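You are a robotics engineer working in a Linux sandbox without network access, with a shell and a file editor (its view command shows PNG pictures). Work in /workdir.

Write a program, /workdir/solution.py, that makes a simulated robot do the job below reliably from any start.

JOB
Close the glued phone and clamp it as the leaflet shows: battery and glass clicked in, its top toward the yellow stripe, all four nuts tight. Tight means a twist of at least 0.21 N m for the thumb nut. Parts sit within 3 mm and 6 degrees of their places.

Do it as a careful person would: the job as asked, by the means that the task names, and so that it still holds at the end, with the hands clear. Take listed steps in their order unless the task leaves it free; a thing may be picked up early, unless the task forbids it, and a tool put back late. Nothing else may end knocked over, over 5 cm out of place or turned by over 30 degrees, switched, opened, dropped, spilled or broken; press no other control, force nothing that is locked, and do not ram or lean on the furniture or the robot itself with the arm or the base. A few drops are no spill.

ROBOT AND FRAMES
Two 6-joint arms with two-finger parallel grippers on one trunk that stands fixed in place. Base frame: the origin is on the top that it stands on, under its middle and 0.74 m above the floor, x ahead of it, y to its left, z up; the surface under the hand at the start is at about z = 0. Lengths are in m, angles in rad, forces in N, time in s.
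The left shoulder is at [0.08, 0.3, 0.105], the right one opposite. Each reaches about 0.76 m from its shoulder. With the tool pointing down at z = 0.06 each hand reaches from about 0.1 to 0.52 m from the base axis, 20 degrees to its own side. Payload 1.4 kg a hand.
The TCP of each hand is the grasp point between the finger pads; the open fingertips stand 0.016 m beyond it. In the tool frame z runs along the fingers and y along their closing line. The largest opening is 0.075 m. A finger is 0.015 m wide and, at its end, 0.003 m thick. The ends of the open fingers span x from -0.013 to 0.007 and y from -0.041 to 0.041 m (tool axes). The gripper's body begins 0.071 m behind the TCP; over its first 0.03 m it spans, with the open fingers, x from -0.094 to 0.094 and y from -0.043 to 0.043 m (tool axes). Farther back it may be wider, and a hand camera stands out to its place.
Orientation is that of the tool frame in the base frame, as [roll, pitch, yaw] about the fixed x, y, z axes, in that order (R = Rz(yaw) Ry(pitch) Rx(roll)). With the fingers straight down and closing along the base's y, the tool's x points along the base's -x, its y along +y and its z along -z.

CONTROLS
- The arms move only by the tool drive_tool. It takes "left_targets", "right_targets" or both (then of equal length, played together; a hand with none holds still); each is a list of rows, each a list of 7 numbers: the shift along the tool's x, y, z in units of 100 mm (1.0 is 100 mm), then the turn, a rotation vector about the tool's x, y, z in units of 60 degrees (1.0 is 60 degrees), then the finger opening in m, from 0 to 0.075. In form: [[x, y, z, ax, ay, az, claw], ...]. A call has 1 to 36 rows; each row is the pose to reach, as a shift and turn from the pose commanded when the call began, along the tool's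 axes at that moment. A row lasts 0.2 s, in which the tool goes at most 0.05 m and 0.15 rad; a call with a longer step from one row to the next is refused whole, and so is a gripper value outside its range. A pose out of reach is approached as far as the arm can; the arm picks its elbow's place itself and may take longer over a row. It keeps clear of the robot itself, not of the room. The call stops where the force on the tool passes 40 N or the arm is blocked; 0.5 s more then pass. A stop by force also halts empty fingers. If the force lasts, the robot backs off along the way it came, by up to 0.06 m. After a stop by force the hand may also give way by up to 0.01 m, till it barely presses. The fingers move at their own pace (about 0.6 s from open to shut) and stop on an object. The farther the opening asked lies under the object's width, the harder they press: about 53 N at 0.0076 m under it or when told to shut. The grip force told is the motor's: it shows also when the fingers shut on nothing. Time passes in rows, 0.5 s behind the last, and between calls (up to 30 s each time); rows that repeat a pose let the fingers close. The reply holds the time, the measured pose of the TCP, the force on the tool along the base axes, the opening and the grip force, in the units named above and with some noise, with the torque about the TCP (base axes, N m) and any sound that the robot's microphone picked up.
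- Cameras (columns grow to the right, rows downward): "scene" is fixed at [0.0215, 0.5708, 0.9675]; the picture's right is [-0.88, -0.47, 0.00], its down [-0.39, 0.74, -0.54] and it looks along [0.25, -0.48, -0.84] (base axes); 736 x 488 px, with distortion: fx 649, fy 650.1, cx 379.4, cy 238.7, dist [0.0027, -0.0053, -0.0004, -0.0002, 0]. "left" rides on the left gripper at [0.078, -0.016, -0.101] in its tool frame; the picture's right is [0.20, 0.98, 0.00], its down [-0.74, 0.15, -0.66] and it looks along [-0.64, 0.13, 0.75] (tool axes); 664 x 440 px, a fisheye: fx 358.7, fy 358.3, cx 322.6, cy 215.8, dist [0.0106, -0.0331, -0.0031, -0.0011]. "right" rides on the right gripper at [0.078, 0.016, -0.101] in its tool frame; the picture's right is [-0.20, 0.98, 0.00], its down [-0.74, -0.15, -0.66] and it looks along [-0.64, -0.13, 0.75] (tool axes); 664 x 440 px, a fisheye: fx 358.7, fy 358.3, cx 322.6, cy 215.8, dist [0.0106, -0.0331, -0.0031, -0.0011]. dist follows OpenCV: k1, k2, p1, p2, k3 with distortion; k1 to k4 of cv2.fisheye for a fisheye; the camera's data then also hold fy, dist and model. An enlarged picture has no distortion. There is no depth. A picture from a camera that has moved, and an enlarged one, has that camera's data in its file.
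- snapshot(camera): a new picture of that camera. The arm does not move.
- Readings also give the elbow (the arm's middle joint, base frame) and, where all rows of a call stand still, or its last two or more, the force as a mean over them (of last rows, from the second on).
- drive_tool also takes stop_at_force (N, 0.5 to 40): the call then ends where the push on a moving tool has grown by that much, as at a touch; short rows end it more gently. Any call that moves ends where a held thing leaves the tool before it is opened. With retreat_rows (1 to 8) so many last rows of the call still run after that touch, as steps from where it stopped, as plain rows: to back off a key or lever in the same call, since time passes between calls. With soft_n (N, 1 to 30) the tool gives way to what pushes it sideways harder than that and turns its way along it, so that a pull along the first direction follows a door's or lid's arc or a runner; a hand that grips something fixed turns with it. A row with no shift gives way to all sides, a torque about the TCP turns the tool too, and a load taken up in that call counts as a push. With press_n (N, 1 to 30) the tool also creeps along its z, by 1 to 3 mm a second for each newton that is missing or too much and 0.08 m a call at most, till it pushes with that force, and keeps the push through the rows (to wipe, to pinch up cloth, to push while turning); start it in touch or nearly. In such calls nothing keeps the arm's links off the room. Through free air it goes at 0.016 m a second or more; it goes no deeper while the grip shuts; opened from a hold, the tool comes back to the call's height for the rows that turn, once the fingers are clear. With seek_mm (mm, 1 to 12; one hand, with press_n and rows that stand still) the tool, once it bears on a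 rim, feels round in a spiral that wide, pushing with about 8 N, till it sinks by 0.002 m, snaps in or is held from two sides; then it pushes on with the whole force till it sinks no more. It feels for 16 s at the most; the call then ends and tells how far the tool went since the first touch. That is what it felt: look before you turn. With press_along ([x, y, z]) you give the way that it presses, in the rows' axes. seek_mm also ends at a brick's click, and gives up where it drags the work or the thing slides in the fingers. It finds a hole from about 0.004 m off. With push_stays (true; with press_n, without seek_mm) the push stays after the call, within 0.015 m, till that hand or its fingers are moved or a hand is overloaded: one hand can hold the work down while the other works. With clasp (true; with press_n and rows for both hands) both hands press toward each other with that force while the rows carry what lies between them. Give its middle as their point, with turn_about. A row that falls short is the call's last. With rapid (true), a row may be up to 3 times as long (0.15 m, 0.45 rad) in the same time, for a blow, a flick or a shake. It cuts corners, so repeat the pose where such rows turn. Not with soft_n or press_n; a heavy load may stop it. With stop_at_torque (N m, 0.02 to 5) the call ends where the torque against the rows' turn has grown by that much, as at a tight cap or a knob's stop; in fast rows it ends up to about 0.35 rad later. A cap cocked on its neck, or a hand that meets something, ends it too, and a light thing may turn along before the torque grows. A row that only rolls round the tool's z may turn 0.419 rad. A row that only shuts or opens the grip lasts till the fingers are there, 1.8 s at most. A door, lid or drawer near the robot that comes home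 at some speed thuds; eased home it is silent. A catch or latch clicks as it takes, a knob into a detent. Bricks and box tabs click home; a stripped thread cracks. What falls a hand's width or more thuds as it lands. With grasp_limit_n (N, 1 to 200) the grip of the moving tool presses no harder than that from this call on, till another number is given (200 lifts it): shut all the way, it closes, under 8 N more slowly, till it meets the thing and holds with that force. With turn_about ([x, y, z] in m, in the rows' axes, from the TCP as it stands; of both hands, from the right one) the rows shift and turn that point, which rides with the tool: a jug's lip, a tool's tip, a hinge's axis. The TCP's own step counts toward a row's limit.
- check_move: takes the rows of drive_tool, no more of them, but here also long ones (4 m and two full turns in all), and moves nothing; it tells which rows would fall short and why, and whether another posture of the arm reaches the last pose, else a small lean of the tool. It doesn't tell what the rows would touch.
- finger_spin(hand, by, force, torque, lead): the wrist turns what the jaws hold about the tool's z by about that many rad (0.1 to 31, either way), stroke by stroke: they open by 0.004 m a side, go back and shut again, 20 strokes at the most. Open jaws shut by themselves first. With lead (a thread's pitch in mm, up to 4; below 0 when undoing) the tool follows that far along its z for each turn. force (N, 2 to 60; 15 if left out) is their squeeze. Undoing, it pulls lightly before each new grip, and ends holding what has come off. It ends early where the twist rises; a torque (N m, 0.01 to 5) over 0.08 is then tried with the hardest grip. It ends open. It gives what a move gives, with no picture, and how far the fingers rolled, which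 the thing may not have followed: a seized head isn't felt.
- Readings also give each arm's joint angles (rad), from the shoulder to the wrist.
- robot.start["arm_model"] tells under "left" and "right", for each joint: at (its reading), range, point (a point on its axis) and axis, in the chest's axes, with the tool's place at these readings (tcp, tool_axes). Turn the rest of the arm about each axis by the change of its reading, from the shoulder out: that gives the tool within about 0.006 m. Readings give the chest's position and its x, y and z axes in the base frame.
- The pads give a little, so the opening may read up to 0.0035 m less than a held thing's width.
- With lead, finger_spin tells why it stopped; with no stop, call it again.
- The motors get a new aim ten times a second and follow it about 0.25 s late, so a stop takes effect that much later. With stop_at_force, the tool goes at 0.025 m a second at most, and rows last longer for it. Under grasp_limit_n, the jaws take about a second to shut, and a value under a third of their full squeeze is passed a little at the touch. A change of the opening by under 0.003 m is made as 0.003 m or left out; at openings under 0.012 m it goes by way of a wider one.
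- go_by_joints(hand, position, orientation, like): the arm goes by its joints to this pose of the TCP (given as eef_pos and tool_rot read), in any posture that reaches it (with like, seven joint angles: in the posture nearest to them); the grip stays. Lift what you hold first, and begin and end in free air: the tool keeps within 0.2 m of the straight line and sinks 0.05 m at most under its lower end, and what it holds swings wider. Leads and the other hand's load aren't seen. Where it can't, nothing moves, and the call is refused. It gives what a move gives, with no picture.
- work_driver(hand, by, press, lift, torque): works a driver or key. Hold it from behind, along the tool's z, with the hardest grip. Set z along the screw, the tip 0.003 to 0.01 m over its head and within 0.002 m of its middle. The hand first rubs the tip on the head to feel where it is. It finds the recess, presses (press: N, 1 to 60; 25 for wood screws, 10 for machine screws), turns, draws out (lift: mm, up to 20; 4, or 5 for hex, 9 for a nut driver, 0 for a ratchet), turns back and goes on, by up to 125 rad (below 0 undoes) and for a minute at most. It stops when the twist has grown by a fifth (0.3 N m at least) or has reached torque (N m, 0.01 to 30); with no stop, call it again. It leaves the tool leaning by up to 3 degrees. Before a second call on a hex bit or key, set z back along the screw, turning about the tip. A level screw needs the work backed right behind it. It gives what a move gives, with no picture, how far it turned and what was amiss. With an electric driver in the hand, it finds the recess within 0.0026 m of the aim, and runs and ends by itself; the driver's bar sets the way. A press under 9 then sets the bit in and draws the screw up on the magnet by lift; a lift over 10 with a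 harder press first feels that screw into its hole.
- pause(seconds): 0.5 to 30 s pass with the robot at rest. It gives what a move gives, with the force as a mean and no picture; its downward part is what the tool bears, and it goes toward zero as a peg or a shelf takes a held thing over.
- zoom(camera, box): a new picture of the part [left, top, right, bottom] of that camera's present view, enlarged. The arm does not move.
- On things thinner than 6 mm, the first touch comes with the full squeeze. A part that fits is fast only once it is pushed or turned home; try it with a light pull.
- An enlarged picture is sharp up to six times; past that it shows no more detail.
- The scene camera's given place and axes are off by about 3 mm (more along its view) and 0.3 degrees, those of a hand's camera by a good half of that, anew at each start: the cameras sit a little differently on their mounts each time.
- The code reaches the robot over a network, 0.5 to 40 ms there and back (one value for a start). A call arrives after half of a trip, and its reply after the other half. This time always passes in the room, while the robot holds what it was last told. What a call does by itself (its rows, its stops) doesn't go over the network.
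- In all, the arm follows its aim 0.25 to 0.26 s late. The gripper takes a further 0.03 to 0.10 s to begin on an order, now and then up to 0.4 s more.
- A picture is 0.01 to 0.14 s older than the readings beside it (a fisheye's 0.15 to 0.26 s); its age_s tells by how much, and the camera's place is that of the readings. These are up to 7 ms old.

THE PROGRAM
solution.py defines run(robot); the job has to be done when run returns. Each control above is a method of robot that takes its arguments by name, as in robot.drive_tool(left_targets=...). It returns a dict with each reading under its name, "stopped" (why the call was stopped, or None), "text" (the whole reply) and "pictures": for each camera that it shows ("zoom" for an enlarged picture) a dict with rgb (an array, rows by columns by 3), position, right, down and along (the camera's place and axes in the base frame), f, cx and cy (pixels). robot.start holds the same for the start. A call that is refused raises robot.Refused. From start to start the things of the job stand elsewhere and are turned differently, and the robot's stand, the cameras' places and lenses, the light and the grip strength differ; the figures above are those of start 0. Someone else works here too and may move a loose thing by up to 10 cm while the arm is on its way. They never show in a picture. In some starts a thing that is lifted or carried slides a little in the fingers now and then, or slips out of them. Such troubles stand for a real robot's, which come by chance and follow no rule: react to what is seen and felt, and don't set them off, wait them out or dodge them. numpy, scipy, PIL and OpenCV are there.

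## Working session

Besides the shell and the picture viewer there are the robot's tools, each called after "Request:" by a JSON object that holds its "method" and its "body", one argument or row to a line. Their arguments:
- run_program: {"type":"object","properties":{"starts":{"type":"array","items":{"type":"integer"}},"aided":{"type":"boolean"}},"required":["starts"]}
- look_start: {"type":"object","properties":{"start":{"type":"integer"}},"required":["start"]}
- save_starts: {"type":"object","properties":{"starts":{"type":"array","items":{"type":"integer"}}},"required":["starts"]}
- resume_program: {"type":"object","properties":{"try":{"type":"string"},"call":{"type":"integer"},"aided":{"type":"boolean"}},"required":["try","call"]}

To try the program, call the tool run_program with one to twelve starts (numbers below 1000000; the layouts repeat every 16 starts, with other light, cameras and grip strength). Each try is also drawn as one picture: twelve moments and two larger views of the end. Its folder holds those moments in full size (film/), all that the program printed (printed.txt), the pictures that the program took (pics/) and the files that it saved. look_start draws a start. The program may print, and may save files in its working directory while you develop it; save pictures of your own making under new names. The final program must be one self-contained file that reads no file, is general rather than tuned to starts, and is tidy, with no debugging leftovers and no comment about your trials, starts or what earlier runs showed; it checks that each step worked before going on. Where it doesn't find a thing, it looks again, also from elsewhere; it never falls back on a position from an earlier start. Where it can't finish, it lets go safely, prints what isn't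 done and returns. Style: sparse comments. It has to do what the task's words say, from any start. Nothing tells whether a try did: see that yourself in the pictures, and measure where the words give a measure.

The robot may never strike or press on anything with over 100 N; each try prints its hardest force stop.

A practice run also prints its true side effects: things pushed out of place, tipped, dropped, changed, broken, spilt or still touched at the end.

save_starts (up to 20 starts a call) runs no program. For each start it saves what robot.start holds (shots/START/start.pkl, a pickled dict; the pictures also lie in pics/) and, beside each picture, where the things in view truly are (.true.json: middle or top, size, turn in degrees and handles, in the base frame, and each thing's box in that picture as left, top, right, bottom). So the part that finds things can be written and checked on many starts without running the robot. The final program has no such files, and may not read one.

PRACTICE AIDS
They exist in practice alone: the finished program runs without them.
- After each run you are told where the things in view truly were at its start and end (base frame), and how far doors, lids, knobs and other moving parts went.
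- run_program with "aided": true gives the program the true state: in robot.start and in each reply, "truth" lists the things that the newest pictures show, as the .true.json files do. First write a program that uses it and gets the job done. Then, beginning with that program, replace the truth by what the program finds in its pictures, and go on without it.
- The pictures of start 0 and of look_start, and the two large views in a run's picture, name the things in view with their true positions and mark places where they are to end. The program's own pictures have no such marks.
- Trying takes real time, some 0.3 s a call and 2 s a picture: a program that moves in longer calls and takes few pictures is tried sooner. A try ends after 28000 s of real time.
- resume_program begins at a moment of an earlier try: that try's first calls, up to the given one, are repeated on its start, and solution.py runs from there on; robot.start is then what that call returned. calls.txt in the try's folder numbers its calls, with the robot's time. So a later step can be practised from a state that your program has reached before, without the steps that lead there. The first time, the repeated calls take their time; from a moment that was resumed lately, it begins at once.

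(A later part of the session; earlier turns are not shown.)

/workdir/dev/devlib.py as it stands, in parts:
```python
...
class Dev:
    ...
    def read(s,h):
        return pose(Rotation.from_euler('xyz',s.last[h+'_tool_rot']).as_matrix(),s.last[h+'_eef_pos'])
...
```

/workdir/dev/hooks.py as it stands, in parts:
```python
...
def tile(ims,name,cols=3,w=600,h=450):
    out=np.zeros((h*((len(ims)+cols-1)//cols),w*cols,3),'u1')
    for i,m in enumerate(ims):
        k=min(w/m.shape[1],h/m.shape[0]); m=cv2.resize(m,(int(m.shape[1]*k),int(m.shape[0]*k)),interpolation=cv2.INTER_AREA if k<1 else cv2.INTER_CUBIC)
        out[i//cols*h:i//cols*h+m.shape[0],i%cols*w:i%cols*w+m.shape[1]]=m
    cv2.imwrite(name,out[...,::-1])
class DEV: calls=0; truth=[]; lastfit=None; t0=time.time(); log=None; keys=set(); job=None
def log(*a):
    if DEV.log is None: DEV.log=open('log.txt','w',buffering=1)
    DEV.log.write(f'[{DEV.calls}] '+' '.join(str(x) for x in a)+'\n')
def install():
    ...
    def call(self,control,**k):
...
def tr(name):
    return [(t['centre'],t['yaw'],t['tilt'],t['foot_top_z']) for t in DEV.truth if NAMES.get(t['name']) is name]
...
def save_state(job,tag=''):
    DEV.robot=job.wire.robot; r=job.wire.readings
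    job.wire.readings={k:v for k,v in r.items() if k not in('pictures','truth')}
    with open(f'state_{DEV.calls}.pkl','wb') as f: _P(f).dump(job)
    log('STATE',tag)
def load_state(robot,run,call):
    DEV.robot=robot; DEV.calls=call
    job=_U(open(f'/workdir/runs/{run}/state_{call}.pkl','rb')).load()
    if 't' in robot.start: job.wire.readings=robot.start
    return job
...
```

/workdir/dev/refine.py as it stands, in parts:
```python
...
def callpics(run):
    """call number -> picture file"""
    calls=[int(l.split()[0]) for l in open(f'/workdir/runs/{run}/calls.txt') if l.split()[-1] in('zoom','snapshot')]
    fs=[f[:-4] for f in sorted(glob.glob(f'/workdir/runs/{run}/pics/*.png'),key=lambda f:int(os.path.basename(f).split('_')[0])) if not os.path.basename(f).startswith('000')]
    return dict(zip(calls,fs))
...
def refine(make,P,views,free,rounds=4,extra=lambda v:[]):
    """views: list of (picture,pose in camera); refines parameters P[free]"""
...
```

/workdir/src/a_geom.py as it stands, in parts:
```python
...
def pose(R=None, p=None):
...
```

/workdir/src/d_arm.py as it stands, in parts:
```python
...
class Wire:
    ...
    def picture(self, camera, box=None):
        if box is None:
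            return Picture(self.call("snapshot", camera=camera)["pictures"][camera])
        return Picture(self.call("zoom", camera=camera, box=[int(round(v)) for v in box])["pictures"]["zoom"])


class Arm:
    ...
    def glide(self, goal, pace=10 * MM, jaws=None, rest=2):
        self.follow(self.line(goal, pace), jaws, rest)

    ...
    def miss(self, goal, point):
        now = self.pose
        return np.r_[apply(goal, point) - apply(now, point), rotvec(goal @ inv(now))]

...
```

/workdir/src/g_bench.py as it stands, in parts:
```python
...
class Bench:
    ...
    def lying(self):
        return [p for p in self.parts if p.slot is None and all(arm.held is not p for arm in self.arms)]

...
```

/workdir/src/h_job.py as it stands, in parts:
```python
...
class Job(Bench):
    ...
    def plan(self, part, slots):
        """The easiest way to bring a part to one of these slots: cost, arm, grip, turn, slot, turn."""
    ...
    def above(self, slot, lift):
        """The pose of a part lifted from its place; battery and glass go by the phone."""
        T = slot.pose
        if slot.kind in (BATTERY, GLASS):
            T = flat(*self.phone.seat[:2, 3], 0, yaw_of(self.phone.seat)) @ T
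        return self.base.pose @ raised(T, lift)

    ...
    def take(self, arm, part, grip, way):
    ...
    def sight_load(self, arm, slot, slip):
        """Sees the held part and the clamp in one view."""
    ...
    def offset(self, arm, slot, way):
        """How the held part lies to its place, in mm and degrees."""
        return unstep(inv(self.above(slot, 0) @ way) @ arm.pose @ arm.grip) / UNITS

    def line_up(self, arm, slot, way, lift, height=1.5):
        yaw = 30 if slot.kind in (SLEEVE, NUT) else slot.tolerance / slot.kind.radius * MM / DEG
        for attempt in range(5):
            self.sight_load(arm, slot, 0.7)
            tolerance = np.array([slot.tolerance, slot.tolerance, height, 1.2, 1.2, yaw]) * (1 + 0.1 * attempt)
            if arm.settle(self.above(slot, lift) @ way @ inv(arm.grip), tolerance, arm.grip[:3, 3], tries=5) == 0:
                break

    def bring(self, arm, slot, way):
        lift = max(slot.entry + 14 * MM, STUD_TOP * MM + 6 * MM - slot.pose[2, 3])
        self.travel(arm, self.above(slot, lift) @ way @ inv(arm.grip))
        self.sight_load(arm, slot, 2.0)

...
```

```bash
cd /workdir; cat src/h_job.py; cat dev/load.py dev/hooks.py dev/fake.py dev/t14.py dev/layouts.py
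```

```text
# ---------------------------------------------------------------- the job

ROOM = 14 * MM
LOOSE_ROOM = 5 * MM
CLICK = 1.5 * MM


class Job(Bench):
    def __init__(self, robot):
        super().__init__(robot)
        self.slots = [Slot(CRADLE, -50.7, 0, 15.4, 180, 22.5, 15, 0.7), Slot(CRADLE, 50.7, 0, 15.4, 0, 22.5, 15, 0.7),
                      Slot(PHONE, 0, 0, 23, 0, 38, 23, 0.9), Slot(BATTERY, 1.7, 0, 26, 0, 26, 26.5, 0.45),
                      Slot(GLASS, 0, 0, 30, 0, 36.5, 31, 0.7), Slot(PAD, 0, 0, 32.6, 0, 38, 32.6, 0.8)]
        self.slots += [Slot(SLEEVE, x, y, 15.4, 0, STUD_TOP, 21, 0.6) for x, y in STUDS]
        self.slots += [Slot(BAR, x, 0, 43.5, 0, STUD_TOP, 44.5, 0.6) for x in (-42, 42)]
        self.slots += [Slot(NUT, x, y, 53.6, 0, STUD_TOP, 58, 0.45) for x, y in STUDS]
        self.phone = self.slots[2]

    # ------------------------------------------------------------ calibration

    def calibrate(self, arm):
        """Views the base with the wrist rolled three ways."""
        out = (self.base.pose[:3, 3] - ROOT[arm.name]) * [1, 1, 0]
        az = np.arctan2(out[1], out[0])
        for roll, height in ((0, 0.14), (55, 0.13), (-55, 0.12), (0, 0.11)):
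            p = ROOT[arm.name] * [1, 1, 0] + unit(out) * min(norm(out) - 0.03, 0.46) + height * UP
            look = self.base.pose[:3, 3] - p
            self.travel(arm, tool_down(p, az + roll * DEG * (1 if norm(look[:2]) < 0.06 else 0.6)))
            self.look(arm, self.base, tries=14)

    # ------------------------------------------------------------ planning

    def options(self, kind, T, lift, room, terrain, grips):
        """For each arm and grip: the lowest strain over the part's like turns, and that turn."""
        found = {}
        for arm in self.arms:
            if norm((T[:3, 3] - ROOT[arm.name])[:2]) < 0.7:
                for grip in grips:
                    cost = strain(arm, T @ kind.alike @ grip.pose, lift, min(grip.width + room, WIDE_OPEN), terrain)
                    if np.isfinite(cost.min()):
                        found[arm, grip] = (cost.min(), kind.alike[cost.argmin()])
        return found

    def plan(self, part, slots):
        """The easiest way to bring a part to one of these slots: cost, arm, grip, turn, slot, turn."""
        terrain = self.terrain(without=[part])
        grips = [Grip(g, t) for g in part.kind.grips for t in TILTS]
        takes = self.options(part.kind, part.pose, 20 * MM, ROOM, terrain, grips)
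        plans = []
        for slot in slots:
            gives = self.options(part.kind, self.above(slot, slot.drop), slot.entry + 6 * MM - slot.drop, LOOSE_ROOM, terrain, grips)
            plans += [(takes[key][0] + cost + key[1].cost, *key, takes[key][1], slot, way)
                      for key, (cost, way) in gives.items() if key in takes]
        return min(plans, key=lambda p: p[0], default=None)

    def above(self, slot, lift):
        """The pose of a part lifted from its place; battery and glass go by the phone."""
        T = slot.pose
        if slot.kind in (BATTERY, GLASS):
            T = flat(*self.phone.seat[:2, 3], 0, yaw_of(self.phone.seat)) @ T
        return self.base.pose @ raised(T, lift)

    # ------------------------------------------------------------ taking

    def take(self, arm, part, grip, way):
        def goal(lift=0.0):
            return raised(part.pose @ way @ grip.pose, lift)

        def sight(**options):
            if not self.look(arm, part, **options):
                raise Trouble("the part isn't where it was")

        above = part.kind.height - apply(grip.pose, [0, 0, TIP])[2] + 8 * MM
        self.travel(arm, goal(above + 14 * MM), WIDE_OPEN)
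        sight(tries=10)
        arm.glide(goal(above), jaws=min(grip.width + ROOM, WIDE_OPEN))
        sight()
        arm.settle(goal(above), [1.5, 1.5, 3, 1.5, 1.5, 1.5])
        arm.glide(goal(1.5 * MM), 6 * MM)
        sight()
        arm.settle(goal(), [1.2, 1.2, part.kind.give, 0.9, 0.9, 1.2])
        held = inv(arm.pose) @ part.pose @ way
        arm.set_jaws(0.0, rest=3)
        if abs(arm.opening - grip.width + 1.5 * MM) > 3.5 * MM:
            raise Trouble("missed the grip")
        arm.held, arm.grip = part, shift(0, -apply(held @ grip.pose, [0, 0, TIP])[1], 0) @ held
        arm.glide(raised(arm.pose, 18 * MM), 5 * MM)

    # ------------------------------------------------------------ placing

    def sight_load(self, arm, slot, slip):
        """Sees the held part and the clamp in one view."""
        here = arm.pose @ arm.grip
        focus = np.vstack([apply(raised(here, z), slot.kind.shape.points) for z in (0, -12 * MM)])
        extra = {self.phone.part: 2 * AS_SEEN} if slot.kind is BATTERY else {}
        seen = self.look(arm, self.base, focus, slip=slip, extra=extra, tries=8 if slip > 1 else 3)
        if not seen or seen[arm.held].support < 0.5:
            raise Trouble("can't see the part over its place")
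        for part in extra:
            part.slot.seat = seen[part].local

    def offset(self, arm, slot, way):
        """How the held part lies to its place, in mm and degrees."""
        return unstep(inv(self.above(slot, 0) @ way) @ arm.pose @ arm.grip) / UNITS

    def line_up(self, arm, slot, way, lift, height=1.5):
        yaw = 30 if slot.kind in (SLEEVE, NUT) else slot.tolerance / slot.kind.radius * MM / DEG
        for attempt in range(5):
            self.sight_load(arm, slot, 0.7)
            tolerance = np.array([slot.tolerance, slot.tolerance, height, 1.2, 1.2, yaw]) * (1 + 0.1 * attempt)
            if arm.settle(self.above(slot, lift) @ way @ inv(arm.grip), tolerance, arm.grip[:3, 3], tries=5) == 0:
                break

    def bring(self, arm, slot, way):
        lift = max(slot.entry + 14 * MM, STUD_TOP * MM + 6 * MM - slot.pose[2, 3])
        self.travel(arm, self.above(slot, lift) @ way @ inv(arm.grip))
        self.sight_load(arm, slot, 2.0)

    def insert(self, arm, slot, way):
        def go(lift, pace):
            goal = self.above(slot, lift) @ way @ inv(arm.grip)
            arm.glide(goal, pace)
            return -arm.miss(goal, arm.grip[:3, 3])[2]

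        self.bring(arm, slot, way)
        for _ in range(5):
            go(slot.entry + 3 * MM, 6 * MM)
            self.line_up(arm, slot, way, slot.entry + 3 * MM)
            if slot.entry - slot.drop < 10 * MM or go(slot.entry - 6 * MM, 3 * MM) < 3.5 * MM:
                go(slot.drop, 4 * MM)
                if slot.kind is BATTERY:
                    self.line_up(arm, slot, way, slot.drop + 0.3 * MM, 0.8)
                self.sight_load(arm, slot, 1.0)
                off = self.offset(arm, slot, way)
                print("  lowered", np.round(off, 1), arm.force)
                if off[2] < slot.drop / MM + 2.5 and norm(off[:2]) < 2.5:
                    return
        raise Trouble("the part won't go in")

    def let_go(self, arm):
        arm.set_jaws(min(arm.opening + 1.5 * MM + LOOSE_ROOM, WIDE_OPEN))
        arm.held = None
        self.withdraw(arm)

    def withdraw(self, arm):
        arm.glide(raised(arm.pose, 16 * MM), 4 * MM, rest=0)
        arm.glide(raised(arm.pose, 20 * MM), 8 * MM, WIDE_OPEN)

    def inspect(self, arm, slot):
        """Sees whether the part sits in its place; returns its offset in mm and degrees, or None."""
        focus = apply(self.base.pose @ slot.seat, slot.kind.shape.points)
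        seen = self.look(arm, self.base, focus, extra={slot.part: SEATED}, tries=8)
        if seen and seen[slot.part].support > 0.6:
            slot.seat = seen[slot.part].local
            offs = [unstep(inv(self.above(slot, 0) @ way) @ self.base.pose @ slot.seat) / UNITS for way in slot.kind.alike]
            off = min(offs, key=lambda o: abs(o[5]))
            print("  seated", np.round(off, 1), round(seen[slot.part].support, 2))
            return off
        return None

    def fill(self, kind):
        slots = [s for s in self.slots if s.kind is kind and not s.part]
        plans = [(self.plan(p, slots), p) for p in self.lying() if p.kind is kind]
        (cost, arm, grip, way_in, slot, way_out), part = min((p for p in plans if p[0]), key=lambda p: p[0][0])
        print(kind.name, arm.name, round(cost, 1), "tilt", round(grip.tilt / DEG))
        self.take(arm, part, grip, way_in)
        self.insert(arm, slot, way_out)
        slot.part, part.slot, slot.seat = part, slot, inv(self.base.pose) @ self.above(slot, 0) @ way_out
        self.let_go(arm)
        self.inspect(arm, slot)
        return arm, slot

    # ------------------------------------------------------------ clicking in

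    def press(self, slot, x=0.0):
        """Pushes on the part with the fingertips till it snaps."""
        def goal(lift):
            return self.base.pose @ slot.seat @ shift(x, 0, slot.kind.height + lift) @ grip.pose

        terrain, choices = self.terrain(without=[slot.part]), []
        for arm in self.arms:
            for grip in (Grip((0, 0, 0, yaw, 13, 0), tilt) for yaw in range(0, 360, 30) for tilt in TILTS):
                cost = strain(arm, goal(0)[None], 20 * MM, grip.width, terrain)[0] + 2 * grip.cost + 0.3 * (not arm.busy)
                if np.isfinite(cost) and leeway(arm.loaded(arm.joints(goal(0)), -36 * UP)) > 0:
                    choices.append((cost, arm, grip))
        if not choices:
            raise Trouble("out of reach")
        _, arm, grip = min(choices, key=lambda c: c[0])
        print("press", arm.name, round(grip.tilt / DEG))
        self.travel(arm, goal(30 * MM), grip.width)
        self.look(arm, self.base)
        arm.glide(goal(4 * MM), 6 * MM)
        self.look(arm, self.base)
        arm.settle(goal(4 * MM), [1.5, 1.5, 2, 2, 2, 4])
        arm.glide(goal(-2 * MM), 2 * MM)
        touch, push, self.wire.sounds = inverse(arm.name, arm.reading), 0.0, ""
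        for level in (8, 12, 16, 20, 23, 26, 29, 32, 34):
            start, push = push, push + np.clip(level - arm.force[2], 1, 9)
            aims = [arm.loaded(touch, -f * UP) for f in (*np.linspace(start, push, 3), push, push)]
            stopped = arm.send(aims)
            print("  push", round(push), arm.force, arm.miss(goal(0), (0, 0, TIP)) / UNITS, self.wire.sounds)
            if stopped or self.wire.sounds:
                break
        arm.send([arm.loaded(touch, -f * UP) for f in np.linspace(push, -2, 6)])
        self.withdraw(arm)
        if "snap" in self.wire.sounds:
            slot.seat = raised(slot.seat, -CLICK)
        return arm
import glob as _g
for _f in sorted(_g.glob('/workdir/src/*.py')): exec(compile(open(_f).read(),_f,'exec'))
exec(compile(open('/workdir/dev/hooks.py').read(),'hooks','exec'))
import pickle,time,os,sys,traceback
np.set_printoptions(precision=2,suppress=True,linewidth=200)
NAMES={'clamp base':BASE,'end cradle':CRADLE,'glued phone':PHONE,'front glass':GLASS,'slim battery pack':BATTERY,'pressure pad':PAD,'clamp bar':BAR,'stop sleeve':SLEEVE,'thumb nut':NUT}
def truepose(t): return flat(*t['centre'][:2],t['foot_top_z'][0],t['yaw']*DEG)
def draw(pic,bodies,k=1,crop=False):
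    e=Edges(pic,bodies); im=cv2.resize(pic.rgb,None,fx=k,fy=k,interpolation=cv2.INTER_CUBIC)
    if len(e.X)==0: return im
    o,s=e.search(3*e.pixel); hit=((abs(o)<1.32*e.pixel)&(s>0.15)).any(1)
    for (u,v),h in zip(e.uv,hit): cv2.circle(im,(int(((u+.5)*k-.5)*16),int(((v+.5)*k-.5)*16)),14,(0,255,255) if h else (255,0,0),-1,cv2.LINE_AA,4)
    if crop:
        lo=np.maximum(e.uv.min(0)-15,0)*k; hi=(e.uv.max(0)+15)*k; im=im[int(lo[1]):int(hi[1]),int(lo[0]):int(hi[0])]
    return im
def tile(ims,name,cols=3,w=600,h=450):
    out=np.zeros((h*((len(ims)+cols-1)//cols),w*cols,3),'u1')
    for i,m in enumerate(ims):
        k=min(w/m.shape[1],h/m.shape[0]); m=cv2.resize(m,(int(m.shape[1]*k),int(m.shape[0]*k)),interpolation=cv2.INTER_AREA if k<1 else cv2.INTER_CUBIC)
        out[i//cols*h:i//cols*h+m.shape[0],i%cols*w:i%cols*w+m.shape[1]]=m
    cv2.imwrite(name,out[...,::-1])
class DEV: calls=0; truth=[]; lastfit=None; t0=time.time(); log=None; keys=set(); job=None
def log(*a):
    if DEV.log is None: DEV.log=open('log.txt','w',buffering=1)
    DEV.log.write(f'[{DEV.calls}] '+' '.join(str(x) for x in a)+'\n')
def install():
    global fit,print
    print=log
    _call=Wire.call
    def call(self,control,**k):
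        DEV.calls+=1; r=_call(self,control,**k)
        if r.get('truth'): DEV.truth=r['truth']
        new=[x for x in r if x not in DEV.keys and 'times;' not in x and x!='taken' and 'allow a turn' not in x]
        if DEV.keys and new: log('NEWKEYS',{x:r[x] for x in new if x not in('pictures','truth')})
        DEV.keys|=set(r)
        if r.get('stopped'): log('STOP',r['stopped'])
        for line in r['text'].splitlines():
            if 'times;' not in line and not line.startswith(('t:','force','mean','left_','right_','chest','taken','left joints','right joints')): log('TEXT',line)
        return r
    Wire.call=call
    _fit=fit
    def fit(pictures,bodies,reach):
        _fit(pictures,bodies,reach); DEV.lastfit=bodies; DEV.nfit=getattr(DEV,'nfit',0)+1
    _match=Bench.match
    def match(self,eye,pictures,part,**k):
        t=time.process_time(); n0=getattr(DEV,'nfit',0); r,gain=_match(self,eye,pictures,part,**k); B=list(r.values()); m=r[part]; held=eye.held
        log(' obs',eye.name,part.kind.name,'OK' if m.support>.6 else 'FAIL',f'sup {m.support:.2f} n {m.matched:.0f} z {norm(m.z):.1f}',np.round(m.delta/UNITS,1),
            *([f'held {r[held].support:.2f}',np.round(r['grip'].delta/UNITS,1)] if held else []),*[f'x {r[p].support:.2f}' for p in k.get('extra') or ()],f'fits {DEV.nfit-n0} {time.process_time()-t:.1f}s')
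        os.makedirs('dbg',exist_ok=True); ims=[draw(p,B) for p in pictures]; H=max(i.shape[0] for i in ims)
        cv2.imwrite(f'dbg/{DEV.calls:04d}_{part.kind.name}.jpg',np.hstack([np.pad(i,((0,H-i.shape[0]),(0,0),(0,0))) for i in ims])[...,::-1],[1,85])
        with open('obs.pkl','ab') as f: pickle.dump(dict(call=DEV.calls,eye=eye.name,kind=part.kind.name,id=int(part.index[0]),link=getattr(eye,'link',None),q=inverse(eye.name,eye.reading) if eye.name!='scene' else None,mount=eye.mount,T=m.pose,cov=m.spread@m.cov@m.spread.T,sup=m.support,part=part.pose,held=held and held.kind.name,
            bodies=[(k2 if isinstance(k2,str) else k2.kind.name,b.pose,b.seen,b.support) for k2,b in r.items()],npics=len(pictures),truth=tr(part.kind)),f)
        return r,gain
    Bench.match=match
    _settle=Arm.settle
    def settle(self,goal,tolerance,point=(0,0,TIP),**k):
        a=self.miss(goal,point)/UNITS; r=_settle(self,goal,tolerance,point,**k); log(' settle',r,np.round(a,1),'->',np.round(self.miss(goal,point)/UNITS,1)); return r
    Arm.settle=settle
def truth_survey(job):
    for arm in job.arms:
        job.park(arm)
    for arm in job.arms:
        pics=[job.first[arm.name],job.wire.picture(arm.name)]; m=arm.mount
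        log('fingers',job.find_fingers(arm,pics),unstep(inv(m)@arm.mount)/UNITS)
    T=list(job.wire.robot.start['truth'])
    job.wire.picture('scene')
    for t in DEV.truth:
        if not any(o['name']==t['name'] and norm(np.array(o['centre'])-t['centre'])<0.004 for o in T): T.append(t)
    for t in T:
        if t['name'] in NAMES:
            k=NAMES[t['name']]; p=job.add(k,truepose(t),ANYHOW if k is PAD else ON_TABLE*[.3,.3,1,1,1,.3])
            if k is BASE: job.base=p
    if not any(p.kind is GLASS for p in job.parts):
        job.add(GLASS,[p for p in job.parts if p.kind is PHONE][0].pose@shift(0,0.096,0),ON_TABLE)
    log([p.kind.name for p in job.parts])
def tr(name):
    return [(t['centre'],t['yaw'],t['tilt'],t['foot_top_z']) for t in DEV.truth if NAMES.get(t['name']) is name]
class _P(pickle.Pickler):
    def persistent_id(self,o):
        if isinstance(o,type) and globals().get(o.__name__) is o: return o.__name__
        if isinstance(o,Kind): return o.name.upper()
        if o is DEV.robot: return '@robot'
    def reducer_override(self,o):
        if not isinstance(o,type) and globals().get(type(o).__name__) is type(o):
            d=dict(o.__dict__)
            if 'blurs' in d: d['blurs']={}
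            return object.__new__,(type(o),),d
        return NotImplemented
class _U(pickle.Unpickler):
    def persistent_load(self,n): return DEV.robot if n=='@robot' else globals()[n]
def _new(c): return object.__new__(c)
def save_state(job,tag=''):
    DEV.robot=job.wire.robot; r=job.wire.readings
    job.wire.readings={k:v for k,v in r.items() if k not in('pictures','truth')}
    with open(f'state_{DEV.calls}.pkl','wb') as f: _P(f).dump(job)
    log('STATE',tag)
def load_state(robot,run,call):
    DEV.robot=robot; DEV.calls=call
    job=_U(open(f'/workdir/runs/{run}/state_{call}.pkl','rb')).load()
    if 't' in robot.start: job.wire.readings=robot.start
    return job
def loadpic(f):
    import json
    d=json.load(open(f+'.json')); d['rgb']=cv2.imread(f+'.png')[...,::-1].copy(); return Picture(d)
def multifit(p,shape,T,spread,n=30):
    rng=np.random.default_rng(0); best=None
    for k in range(n):
        b=Body(shape,inv(p.pose)@T,spread=spread); b.z=rng.normal(size=len(b.z))
        fit([p],[b],(16,8,4,2,1.2))
        if best is None or b.matched>best.matched: best=b
    return best
def ortho(p,T,z,x0,x1,y0,y1,k=10,grid=True):
    xs=np.arange(x0,x1,1/k)+.5/k; ys=np.arange(y1,y0,-1/k)-.5/k; X,Y=np.meshgrid(xs,ys)
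    uv=p.project(apply(T,np.stack([X,Y,np.full_like(X,z)],-1)*MM)).astype('f4')
    im=cv2.remap(p.rgb,uv,None,cv2.INTER_CUBIC)
    if grid:
        for x in range(int(np.ceil(x0)),int(x1)):
            u=int((x-x0)*k); cv2.line(im,(u,0),(u,12 if x%5==0 else 5),(255,255,0))
            if x%5==0: cv2.putText(im,str(x),(u-8,24),0,.35,(255,255,0))
        for y in range(int(np.ceil(y0)),int(y1)):
            v=int((y1-y)*k); cv2.line(im,(0,v),(12 if y%5==0 else 5,v),(255,255,0))
            if y%5==0: cv2.putText(im,str(y),(14,v+4),0,.35,(255,255,0))
    return im
# offline check of the planner on all layouts, with true places
exec(open('/workdir/dev/load.py').read())
import json,glob
def things(s):
    out=[]
    for f in sorted(glob.glob(f'/workdir/shots/{s}/pics/*.true.json')):
        for t in json.load(open(f))['things']:
            if not any(o['name']==t['name'] and norm(np.array(o['centre'])-t['centre'])<0.004 for o in out): out.append(t)
    return out
class R: pass
def fakejob(s):
    r=R(); r.start=pickle.load(open(f'/workdir/shots/{s}/start.pkl','rb')); job=Job(r)
    for t in things(s):
        if t['name'] in NAMES:
            k=NAMES[t['name']]; T=truepose(t); p=job.add(k,T,ON_TABLE)
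            if k is BASE: job.base=p
    if not any(p.kind is GLASS for p in job.parts):
        job.add(GLASS,[p for p in job.parts if p.kind is PHONE][0].pose@shift(0,0.096,0),ON_TABLE)
    return job
exec(open('/workdir/dev/fake.py').read())
for s in range(16):
    job=fakejob(s); out=[]; t=time.time()
    for slot0 in job.slots:
        kind=slot0.kind; slots=[x for x in job.slots if x.kind is kind and not x.part]
        parts=[p for p in job.lying() if p.kind is kind]
        plans=[(job.plan(p,slots),p) for p in parts]; plans=[p for p in plans if p[0]]
        if plans:
            (cost,arm,grip,wi,slot,wo),part=min(plans,key=lambda p:p[0][0]); out.append(f'{kind.name[:3]}:{arm.name[0]}{grip.tilt/DEG:.0f}/{cost:.1f}')
        else:
            out.append(kind.name.upper()); slot=slots[0]; part=parts[0] if parts else job.add(kind,np.eye(4),ON_TABLE)
        slot.part,part.slot,slot.seat=part,slot,slot.pose
    print(s,' '.join(out),f'{time.time()-t:.0f}s')
exec(open('/workdir/src/a_geom.py').read())
import json,glob,pickle
def things(s):
    out=[]
    for f in sorted(glob.glob(f'/workdir/shots/{s}/pics/*.true.json')):
        for t in json.load(open(f))['things']:
            if not any(o['name']==t['name'] and norm(np.array(o['centre'])-t['centre'])<0.004 for o in out): out.append(t)
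    return out
if __name__=='__main__':
  for s in range(16):
    print('==',s)
    line=[]
    for t in sorted(things(s),key=lambda t:t['name']):
        c=np.array(t['centre']); rl=norm((c-ROOT['left'])[:2]); rr=norm((c-ROOT['right'])[:2])
        n=t['name'].split()[-1] if 'battery' not in t['name'] else 'batt'
        line.append(f"{n}({c[0]*1000:.0f},{c[1]*1000:.0f}"+(f",{t['yaw']:.0f}°" if n not in('nut','sleeve') else '')+(f",t{t['tilt']}" if t['tilt'] else '')+f"|{rl*100:.0f}/{rr*100:.0f})")
    print(' '.join(line))
```

```bash
cd /workdir; grep -n -B12 -A6 "STOP" runs/012_start6/log.txt | grep -v "stops so far" | cut -c1-220 | head -60; echo; grep -v "stops so far" runs/012_start12/log.txt | tail -12 | cut -c1-250; grep STATE runs/012_start0/log.txt | tr '\n' ' '; python3 - <<'E'
import json
d=json.load(open('/workdir/shots/0/pics/000_scene.true.json'))
for t in d['things']: print({k:v for k,v in t.items() if k!='box'})
E
```

```text
107-[230] press right -5
108-[233]  obs right base OK sup 0.97 n 224 z 3.5 [-0.8  3.   2.6  0.2  0.3 -0.4] fits 1 0.1s
109-[235]  obs right base OK sup 0.97 n 219 z 3.5 [ 1.4 -1.7 -2.   0.  -0.2  0.3] fits 1 0.1s
110-[236]  settle 1 [-2.2  1.3 -3.  -0.2  0.3  0.4] -> [ 0.7  1.2  1.9 -0.1 -0.7  0.2]
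111-[238]   push 4 [1.37 1.9  4.97] [-0.42  0.85 -0.56  0.23  0.26 -0.07] 
112-[239]   push 11 [ 1.19  1.37 11.74] [ 0.66  1.98  1.21  0.62 -0.09 -0.08] 
113-[240]   push 15 [-0.65 -1.66 13.86] [ 1.07  2.6   1.98  0.9  -0.25 -0.08] 
114-[241]   push 21 [-0.12 -0.55 20.07] [ 1.91  2.98  3.25  1.01 -0.5  -0.09] 
115-[242]   push 24 [-0.33 -0.37 22.19] [ 2.93  4.37  4.79  1.2  -0.63 -0.09] 
116-[243]   push 28 [ 0.08 -0.36 26.06] [ 3.77  4.59  5.79  1.14 -0.79 -0.11] 
117-[244]   push 31 [-0.21 -0.98 26.65] [ 4.63  5.54 10.52  1.7  -1.25 -0.11] 
119:[245] STOP stopped in row 5 (right hand): the arm was blocked (hand on something outside); the commanded pose is now the measured one
121-[245] TEXT stopped in row 5 (right hand): the arm was blocked (hand on something outside); the commanded pose is now the measured one
122-[245]   push 36 [ 0.53 -1.   32.87] [-2.36  4.96 -0.78  1.33  1.15 -0.07] 
123-[246] NEWKEYS {'heard': 'snap'}
124-[246] TEXT heard: snap

    arm,slot=job.fill(kind)
             ~~~~~~~~^^^^^^
  File "/workdir/src/h_job.py", line 168, in fill
    self.take(arm, part, grip, way_in)
    ~~~~~~~~~^^^^^^^^^^^^^^^^^^^^^^^^^
  File "/workdir/src/h_job.py", line 82, in take
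    sight()
    ~~~~~^^
  File "/workdir/src/h_job.py", line 73, in sight
    raise Trouble("the part isn't where it was")
<run_path>.Trouble: the part isn't where it was

[30] STATE cradle [61] STATE cradle [92] STATE phone [136] STATE battery [210] STATE press [230] STATE glass [258] STATE press [274] STATE pad [333] STATE sleeve [367] STATE sleeve [397] STATE sleeve [427] STATE sleeve [475] STATE bar [517] STATE bar [558] STATE nuts {'name': 'clamp base', 'centre': [0.376, 0.03, 0.03], 'size': [0.19, 0.14, 0.06], 'yaw': -90.0, 'tilt': 0, 'foot_top_z': [0.0, 0.061]}
{'name': 'end cradle', 'centre': [0.496, 0.082, 0.011], 'size': [0.044, 0.072, 0.022], 'yaw': 13.0, 'tilt': 0, 'foot_top_z': [0.0, 0.023]}
{'name': 'end cradle', 'centre': [0.222, 0.094, 0.011], 'size': [0.044, 0.072, 0.022], 'yaw': -105.0, 'tilt': 0, 'foot_top_z': [0.0, 0.023]}
{'name': 'stop sleeve', 'centre': [0.36, 0.38, 0.014], 'size': [0.02, 0.02, 0.028], 'yaw': 50.0, 'tilt': 0, 'foot_top_z': [0.0, 0.028]}
{'name': 'stop sleeve', 'centre': [0.472, 0.464, 0.014], 'size': [0.02, 0.02, 0.028], 'yaw': 61.0, 'tilt': 0, 'foot_top_z': [0.0, 0.028]}
{'name': 'stop sleeve', 'centre': [0.255, -0.178, 0.014], 'size': [0.02, 0.02, 0.028], 'yaw': -89.0, 'tilt': 0, 'foot_top_z': [0.0, 0.028]}
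{'name': 'stop sleeve', 'centre': [0.178, -0.176, 0.014], 'size': [0.02, 0.02, 0.028], 'yaw': 157.0, 'tilt': 0, 'foot_top_z': [0.0, 0.028]}
{'name': 'clamp bar', 'centre': [0.601, 0.401, 0.005], 'size': [0.02, 0.134, 0.01], 'yaw': -67.0, 'tilt': 0, 'foot_top_z': [0.0, 0.01]}
{'name': 'clamp bar', 'centre': [0.368, -0.428, 0.005], 'size': [0.02, 0.134, 0.01], 'yaw': -69.0, 'tilt': 0, 'foot_top_z': [0.0, 0.01]}
{'name': 'glued phone', 'centre': [0.408, 0.26, 0.016], 'size': [0.128, 0.058, 0.007], 'yaw': -88.0, 'tilt': 0, 'foot_top_z': [0.012, 0.019]}
{'name': 'pressure pad', 'centre': [0.516, -0.329, 0.013], 'size': [0.127, 0.057, 0.026], 'yaw': -178.0, 'tilt': 0, 'foot_top_z': [0.0, 0.026]}
{'name': 'thumb nut', 'centre': [0.201, 0.297, 0.008], 'size': [0.028, 0.028, 0.015], 'yaw': 78.0, 'tilt': 0, 'foot_top_z': [0.0, 0.015]}
{'name': 'thumb nut', 'centre': [0.152, -0.008, 0.008], 'size': [0.028, 0.028, 0.015], 'yaw': 117.0, 'tilt': 0, 'foot_top_z': [0.0, 0.015]}
{'name': 'thumb nut', 'centre': [0.484, -0.071, 0.008], 'size': [0.028, 0.028, 0.015], 'yaw': -132.0, 'tilt': 0, 'foot_top_z': [0.0, 0.015]}
{'name': 'thumb nut', 'centre': [0.259, -0.104, 0.008], 'size': [0.028, 0.028, 0.015], 'yaw': -29.0, 'tilt': 0, 'foot_top_z': [0.0, 0.015]}
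{'name': 'slim battery pack', 'centre': [0.396, -0.199, 0.014], 'size': [0.078, 0.034, 0.004], 'yaw': -92.0, 'tilt': 0, 'foot_top_z': [0.012, 0.016]}
```

View /workdir/runs/012_start0/film.png

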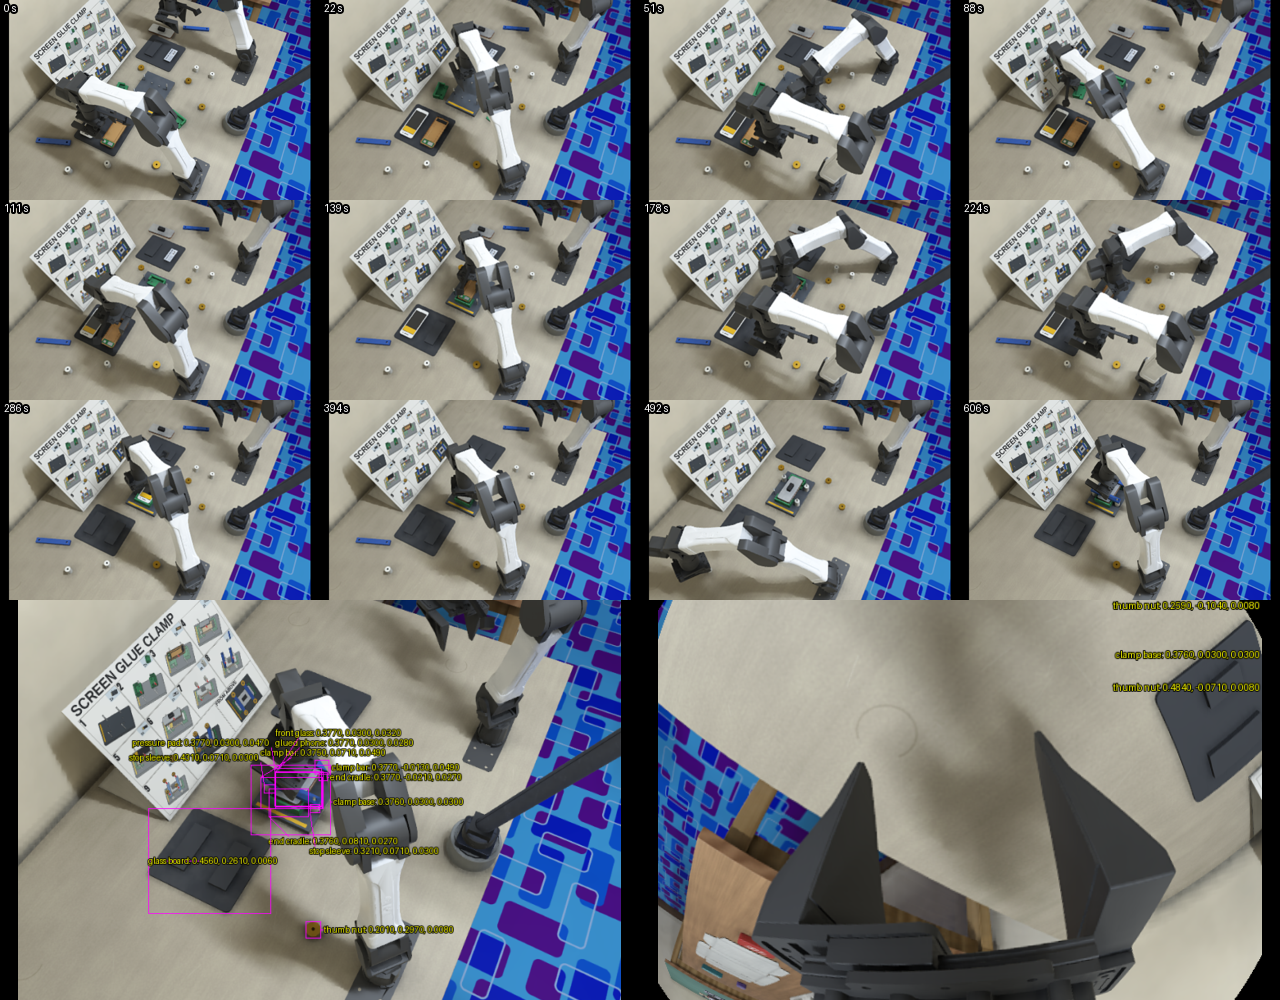

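```bash
cd /workdir; sed -i "s/line.startswith(('t:','force'/line.startswith(('stops so far','t:','force'/" dev/hooks.py
cat > solution.py <<'E'
exec(open('/workdir/dev/load.py').read())
def nuts():
    return [(t['centre'],t['yaw'],t['tilt'],t['foot_top_z']) for t in DEV.truth if t['name']=='thumb nut' and t['foot_top_z'][0]>0.03]+tr(BASE)
def run(robot):
    install(); job=load_state(robot,'012_start0',558)
    try:
        kind=NUT
        slots = [s for s in job.slots if s.kind is kind and not s.part]
        plans = [(job.plan(p, slots), p) for p in job.lying() if p.kind is kind]
        (cost, arm, grip, way_in, slot, way), part = min((p for p in plans if p[0]), key=lambda p: p[0][0])
        log(arm.name,cost,grip.tilt/DEG,slot.pose[:3,3])
        job.take(arm,part,grip,way_in)
        job.bring(arm,slot,way)
        def go(lift,pace):
            goal=job.above(slot,lift)@way@inv(arm.grip); arm.glide(goal,pace); log('miss',arm.miss(goal,arm.grip[:3,3])/UNITS,arm.force)
        go(slot.entry+3*MM,6*MM)
        job.line_up(arm,slot,way,slot.entry+3*MM)
        save_state(job,'over')
        for lift in (slot.entry,slot.entry-2*MM,slot.entry-4*MM):
            go(lift,1*MM); job.sight_load(arm,slot,1.0); log('off',job.offset(arm,slot,way),nuts())
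        save_state(job,'on')
        for k in range(8):
            r=job.wire.call('finger_spin',hand=arm.name,by=6.28,force=15,lead=1.0,torque=0.3)
            log(r['text']); job.wire.picture(arm.name); log(nuts())
            if 'twist' in r['text'] and k>3: pass
    except Exception: log(traceback.format_exc())
E
```

```text
(no output)
```

Request:
{"method": "resume_program", "body": {
  "try": "012_start0",
  "call": 558,
  "aided": true
}}

```text
start 0: the program ran to its end; ended at 616 s after 10 calls; force stops 0; side effects: none; picture: runs/013_start0/film.png
truly, at the start (base frame, m): clamp base middle [0.376, 0.03, 0.03], turned -90.0 degrees; end cradle middle [0.496, 0.082, 0.011], turned 13.0 degrees; end cradle middle [0.222, 0.094, 0.011], turned -105.0 degrees; stop sleeve middle [0.36, 0.38, 0.014], turned 50.0 degrees; stop sleeve middle [0.472, 0.464, 0.014], turned 61.0 degrees; stop sleeve middle [0.255, -0.178, 0.014], turned -89.0 degrees; stop sleeve middle [0.178, -0.176, 0.014], turned 157.0 degrees; clamp bar middle [0.601, 0.401, 0.005], turned -67.0 degrees; clamp bar middle [0.368, -0.428, 0.005], turned -69.0 degrees; glued phone middle [0.408, 0.26, 0.016], turned -88.0 degrees; pressure pad middle [0.516, -0.329, 0.013], turned -178.0 degrees; thumb nut middle [0.201, 0.297, 0.008], turned 78.0 degrees; thumb nut middle [0.152, -0.008, 0.008], turned 117.0 degrees; thumb nut middle [0.484, -0.071, 0.008], turned -132.0 degrees; thumb nut middle [0.259, -0.104, 0.008], turned -29.0 degrees; slim battery pack middle [0.396, -0.199, 0.014], turned -92.0 degrees
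truly, at the end (base frame, m): clamp base middle [0.376, 0.03, 0.03], turned -90.0 degrees; end cradle middle [0.376, 0.081, 0.027], turned 90.0 degrees; end cradle middle [0.377, -0.021, 0.027], turned -90.0 degrees; stop sleeve middle [0.321, 0.071, 0.03], turned 30.0 degrees; stop sleeve middle [0.431, 0.071, 0.03], turned -14.0 degrees; stop sleeve middle [0.321, -0.011, 0.03], turned -80.0 degrees; stop sleeve middle [0.431, -0.011, 0.03], turned -76.0 degrees; clamp bar middle [0.375, 0.071, 0.049], turned -90.0 degrees; clamp bar middle [0.377, -0.013, 0.049], turned -90.0 degrees; glued phone middle [0.377, 0.03, 0.028], turned -90.0 degrees; pressure pad middle [0.377, 0.03, 0.047], turned -90.0 degrees; thumb nut middle [0.201, 0.297, 0.008], turned 78.0 degrees; thumb nut middle [0.152, -0.008, 0.008], turned 117.0 degrees; thumb nut middle [0.484, -0.071, 0.008], turned -132.0 degrees; thumb nut middle [0.259, -0.104, 0.008], turned -29.0 degrees; front glass middle [0.377, 0.03, 0.032], turned -90.0 degrees
```

```bash
cd /workdir; cut -c1-250 runs/013_start0/log.txt; ls runs/013_start0/dbg
```

```text
[558] left 0.0 0.0 [-0.04 -0.06  0.05]
[560] NEWKEYS {'left_mean force': [-0.1, -0.25, 0.67], 'right_mean force': [0.75, -0.58, 0.29]}
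[561]  obs left nut OK sup 0.61 n 76 z 1.0 [ 0.8 -2.  -0.3 -0.1 -0.   0.2] fits 10 0.1s
[563]  obs left nut OK sup 0.60 n 74 z 0.2 [ 0.1  0.  -0.  -0.   0.   0.1] fits 4 0.0s
[563]  settle 0 [ 0.9  0.2  0.6  0.  -0.2  0.1] -> [ 0.9  0.2  0.6  0.  -0.2  0.1]
[565]  obs left nut FAIL sup 0.55 n 68 z 0.8 [-0.3  0.  -0.3  0.   0.   0. ] fits 4 0.1s
[567]  obs left nut FAIL sup 0.59 n 72 z 0.4 [-0.1 -0.  -0.4 -0.  -0.   0.3] fits 12 0.1s
[568] Traceback (most recent call last):
  File "solution.py", line 12, in run
    job.take(arm,part,grip,way_in)
    ~~~~~~~~^^^^^^^^^^^^^^^^^^^^^^
  File "/workdir/src/h_job.py", line 82, in take
    sight()
    ~~~~~^^
  File "/workdir/src/h_job.py", line 73, in sight
    raise Trouble("the part isn't where it was")
<run_path>.Trouble: the part isn't where it was

0561_nut.jpg
0563_nut.jpg
0565_nut.jpg
0567_nut.jpg
```

```bash
cd /workdir; cat dev/sheet2.py dev/refine.py; python3 - <<'E'
exec(open('dev/load.py').read())
ims=[cv2.imread(f)[...,::-1] for f in ['runs/013_start0/dbg/0561_nut.jpg','runs/013_start0/dbg/0565_nut.jpg']]
import glob
fs=sorted(glob.glob('runs/013_start0/pics/*.png')); print(fs[-5:])
ims+= [cv2.imread(f)[...,::-1] for f in (fs[-4],fs[-2])]
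tile(ims,'runs/tmp/a.png',2,600,600)
E
```

```text
import sys,cv2,numpy as np
fs=sys.argv[2:]; ims=[cv2.imread(f) for f in fs]
W=max(i.shape[1] for i in ims)
cv2.imwrite(sys.argv[1],np.vstack([np.pad(i,((0,4),(0,W-i.shape[1]),(0,0))) for i in ims]))
exec(open('/workdir/dev/load.py').read())
import glob,json
def callpics(run):
    """call number -> picture file"""
    calls=[int(l.split()[0]) for l in open(f'/workdir/runs/{run}/calls.txt') if l.split()[-1] in('zoom','snapshot')]
    fs=[f[:-4] for f in sorted(glob.glob(f'/workdir/runs/{run}/pics/*.png'),key=lambda f:int(os.path.basename(f).split('_')[0])) if not os.path.basename(f).startswith('000')]
    return dict(zip(calls,fs))
def obs_calls(run,what):
    return [int(l[1:l.index(']')]) for l in open(f'/workdir/runs/{run}/log.txt') if ' obs ' in l and f' {what} OK' in l]
def refine(make,P,views,free,rounds=4,extra=lambda v:[]):
    """views: list of (picture,pose in camera); refines parameters P[free]"""
    P=dict(P); poses=[T for p,T in views]
    for it in range(rounds):
        S=make(P); rows=[]; n=len(free); A=np.zeros((n,n)); g=np.zeros(n); sup=[]
        dS=[make({**P,k:P[k]+1e-3}) for k in free]
        for i,(p,_) in enumerate(views):
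            b=Body(S,poses[i],spread=loose(2,2,2,1,1,1)); fit([p],[b],(1.2,1.0)); poses[i]=b.pose; sup.append(b.support)
            b=Body(S,poses[i],spread=loose(2,2,2,1,1,1)); e=Edges(p,[b]); J=e.jacobian([b],[np.arange(6)])
            eye=inv(poses[i])[:3,3]; F=S.facing(eye)[:,0]; X=apply(poses[i],F)
            idx=np.array([np.argmin(np.abs(X-x).sum(1)) for x in e.X]); D=[]
            for s in dS:
                F2=s.facing(eye)[:,0]
                j=np.array([np.argmin(np.abs(F2-f).sum(1)) for f in F[idx]]); d=(F2[j]-F[idx])/1e-3
                d[np.abs(d).max(1)>5*MM]=0
                D.append(((d@poses[i][:3,:3].T)*e.gain).sum(1))
            D=np.array(D).T; o,s=e.search(4*e.pixel); sg=e.pixel*(1.5 if it<2 else .8)
            bel=s*np.exp(-.5*(o/sg)**2); t=bel.sum(1)+1e-9; r=(bel*o).sum(1)/t; w=e.weight*t/(t+.15)/e.pixel**2
            H=J.T@(J*w[:,None])+np.eye(6); B=J.T@(D*w[:,None])
            A+=D.T@(D*w[:,None])-B.T@np.linalg.solve(H,B); g+=D.T@(w*r)-B.T@np.linalg.solve(H,J.T@(w*r))
        C=np.linalg.inv(A+np.eye(n)); d=C@g
        for k,x in zip(free,d): P[k]+=x
        print(it,'sup',np.round(np.mean(sup),3),np.round(np.min(sup),2))
    print(' '.join(f'{k}={P[k]:.2f}({np.sqrt(C[i,i]):.2f})' for i,k in enumerate(free)))
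    return P,poses
['runs/013_start0/pics/606_zoom.png', 'runs/013_start0/pics/610_zoom.png', 'runs/013_start0/pics/612_zoom.png', 'runs/013_start0/pics/614_zoom.png', 'runs/013_start0/pics/616_zoom.png']
```

View /workdir/runs/tmp/a.png

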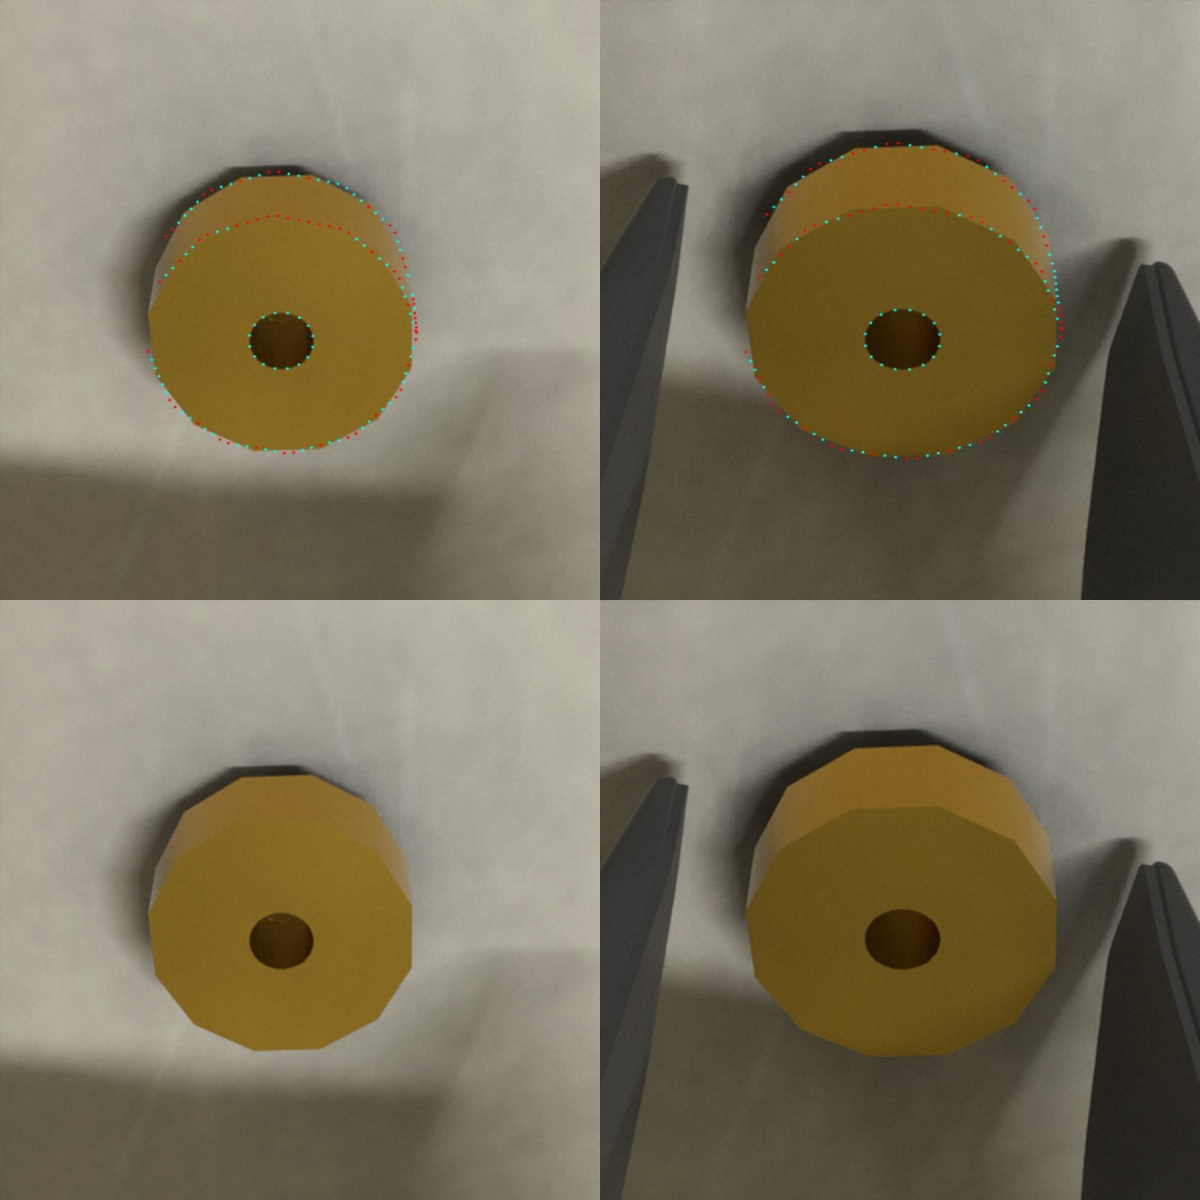

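```bash
cd /workdir; grep -h "sleeve FAIL" runs/012_start{6,8,12}/log.txt | cut -c1-120; python3 - <<'E'
exec(open('dev/refine.py').read())
ims=[];raw=[]
for run in ('012_start6','012_start8','012_start12'):
    cp=callpics(run)
    cs=[int(l[1:l.index(']')]) for l in open(f'runs/{run}/log.txt') if 'sleeve FAIL' in l]
    c=cs[0]
    ims.append(cv2.imread(f'runs/{run}/dbg/{c:04d}_sleeve.jpg')[...,::-1]); raw.append(cv2.imread(cp[c]+'.png')[...,::-1])
tile(ims+raw,'runs/tmp/a.png',3,500,500)
E
```

```text
[549]  obs right sleeve FAIL sup 0.56 n 51 z 0.3 [ 0.2 -0.  -0.2  0.  -0.  -0. ] fits 4 0.1s
[551]  obs right sleeve FAIL sup 0.56 n 51 z 0.4 [ 0.4  0.  -0.3  0.1 -0.1 -0. ] fits 12 0.1s
[634]  obs right sleeve FAIL sup 0.56 n 49 z 1.1 [ 0.8  0.5 -0.5  0.2 -0.   0.1] fits 4 0.1s
[636]  obs right sleeve FAIL sup 0.56 n 48 z 0.5 [ 0.9  0.4 -0.2  0.2  0.1  0. ] fits 12 0.2s
[647]  obs right sleeve FAIL sup 0.58 n 50 z 1.0 [-0.2 -0.6 -0.1 -0.   0.   0. ] fits 4 0.1s
[659]  obs right sleeve FAIL sup 0.22 n 17 z 1.1 [ 0.6  1.2 -0.3  0.2 -0.1 -0. ] fits 4 0.1s
[661]  obs right sleeve FAIL sup 0.37 n 35 z 1.2 [ 0.9  3.4 -0.7 -0.1 -0.3  0. ] fits 12 0.2s
[326]  obs left sleeve FAIL sup 0.52 n 49 z 1.4 [ 0.2 -0.8 -0.3 -0.1 -0.1  0.1] fits 4 0.0s
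[328]  obs left sleeve FAIL sup 0.53 n 50 z 0.4 [ 0.2 -0.9 -0.2 -0.1 -0.1 -0. ] fits 12 0.1s
[342]  obs left sleeve FAIL sup 0.49 n 46 z 0.3 [-0.3 -0.1  0.2 -0.   0.1  0. ] fits 4 0.1s
[344]  obs left sleeve FAIL sup 0.51 n 48 z 0.3 [-0.4 -0.1  0.3 -0.1  0.   0. ] fits 12 0.2s
[409]  obs right sleeve FAIL sup 0.57 n 52 z 3.5 [-1.3  1.6  1.1  0.1  0.3 -0.2] fits 4 0.0s
[411]  obs right sleeve FAIL sup 0.59 n 53 z 1.2 [-1.3  1.9  0.8  0.3  0.4 -0. ] fits 12 0.1s
[424]  obs right sleeve FAIL sup 0.53 n 50 z 3.1 [-0.8  1.9  0.5  0.1  0.1 -0.2] fits 4 0.1s
[426]  obs right sleeve FAIL sup 0.53 n 49 z 0.9 [-0.8  2.3  0.1  0.2  0.2  0. ] fits 12 0.2s
```

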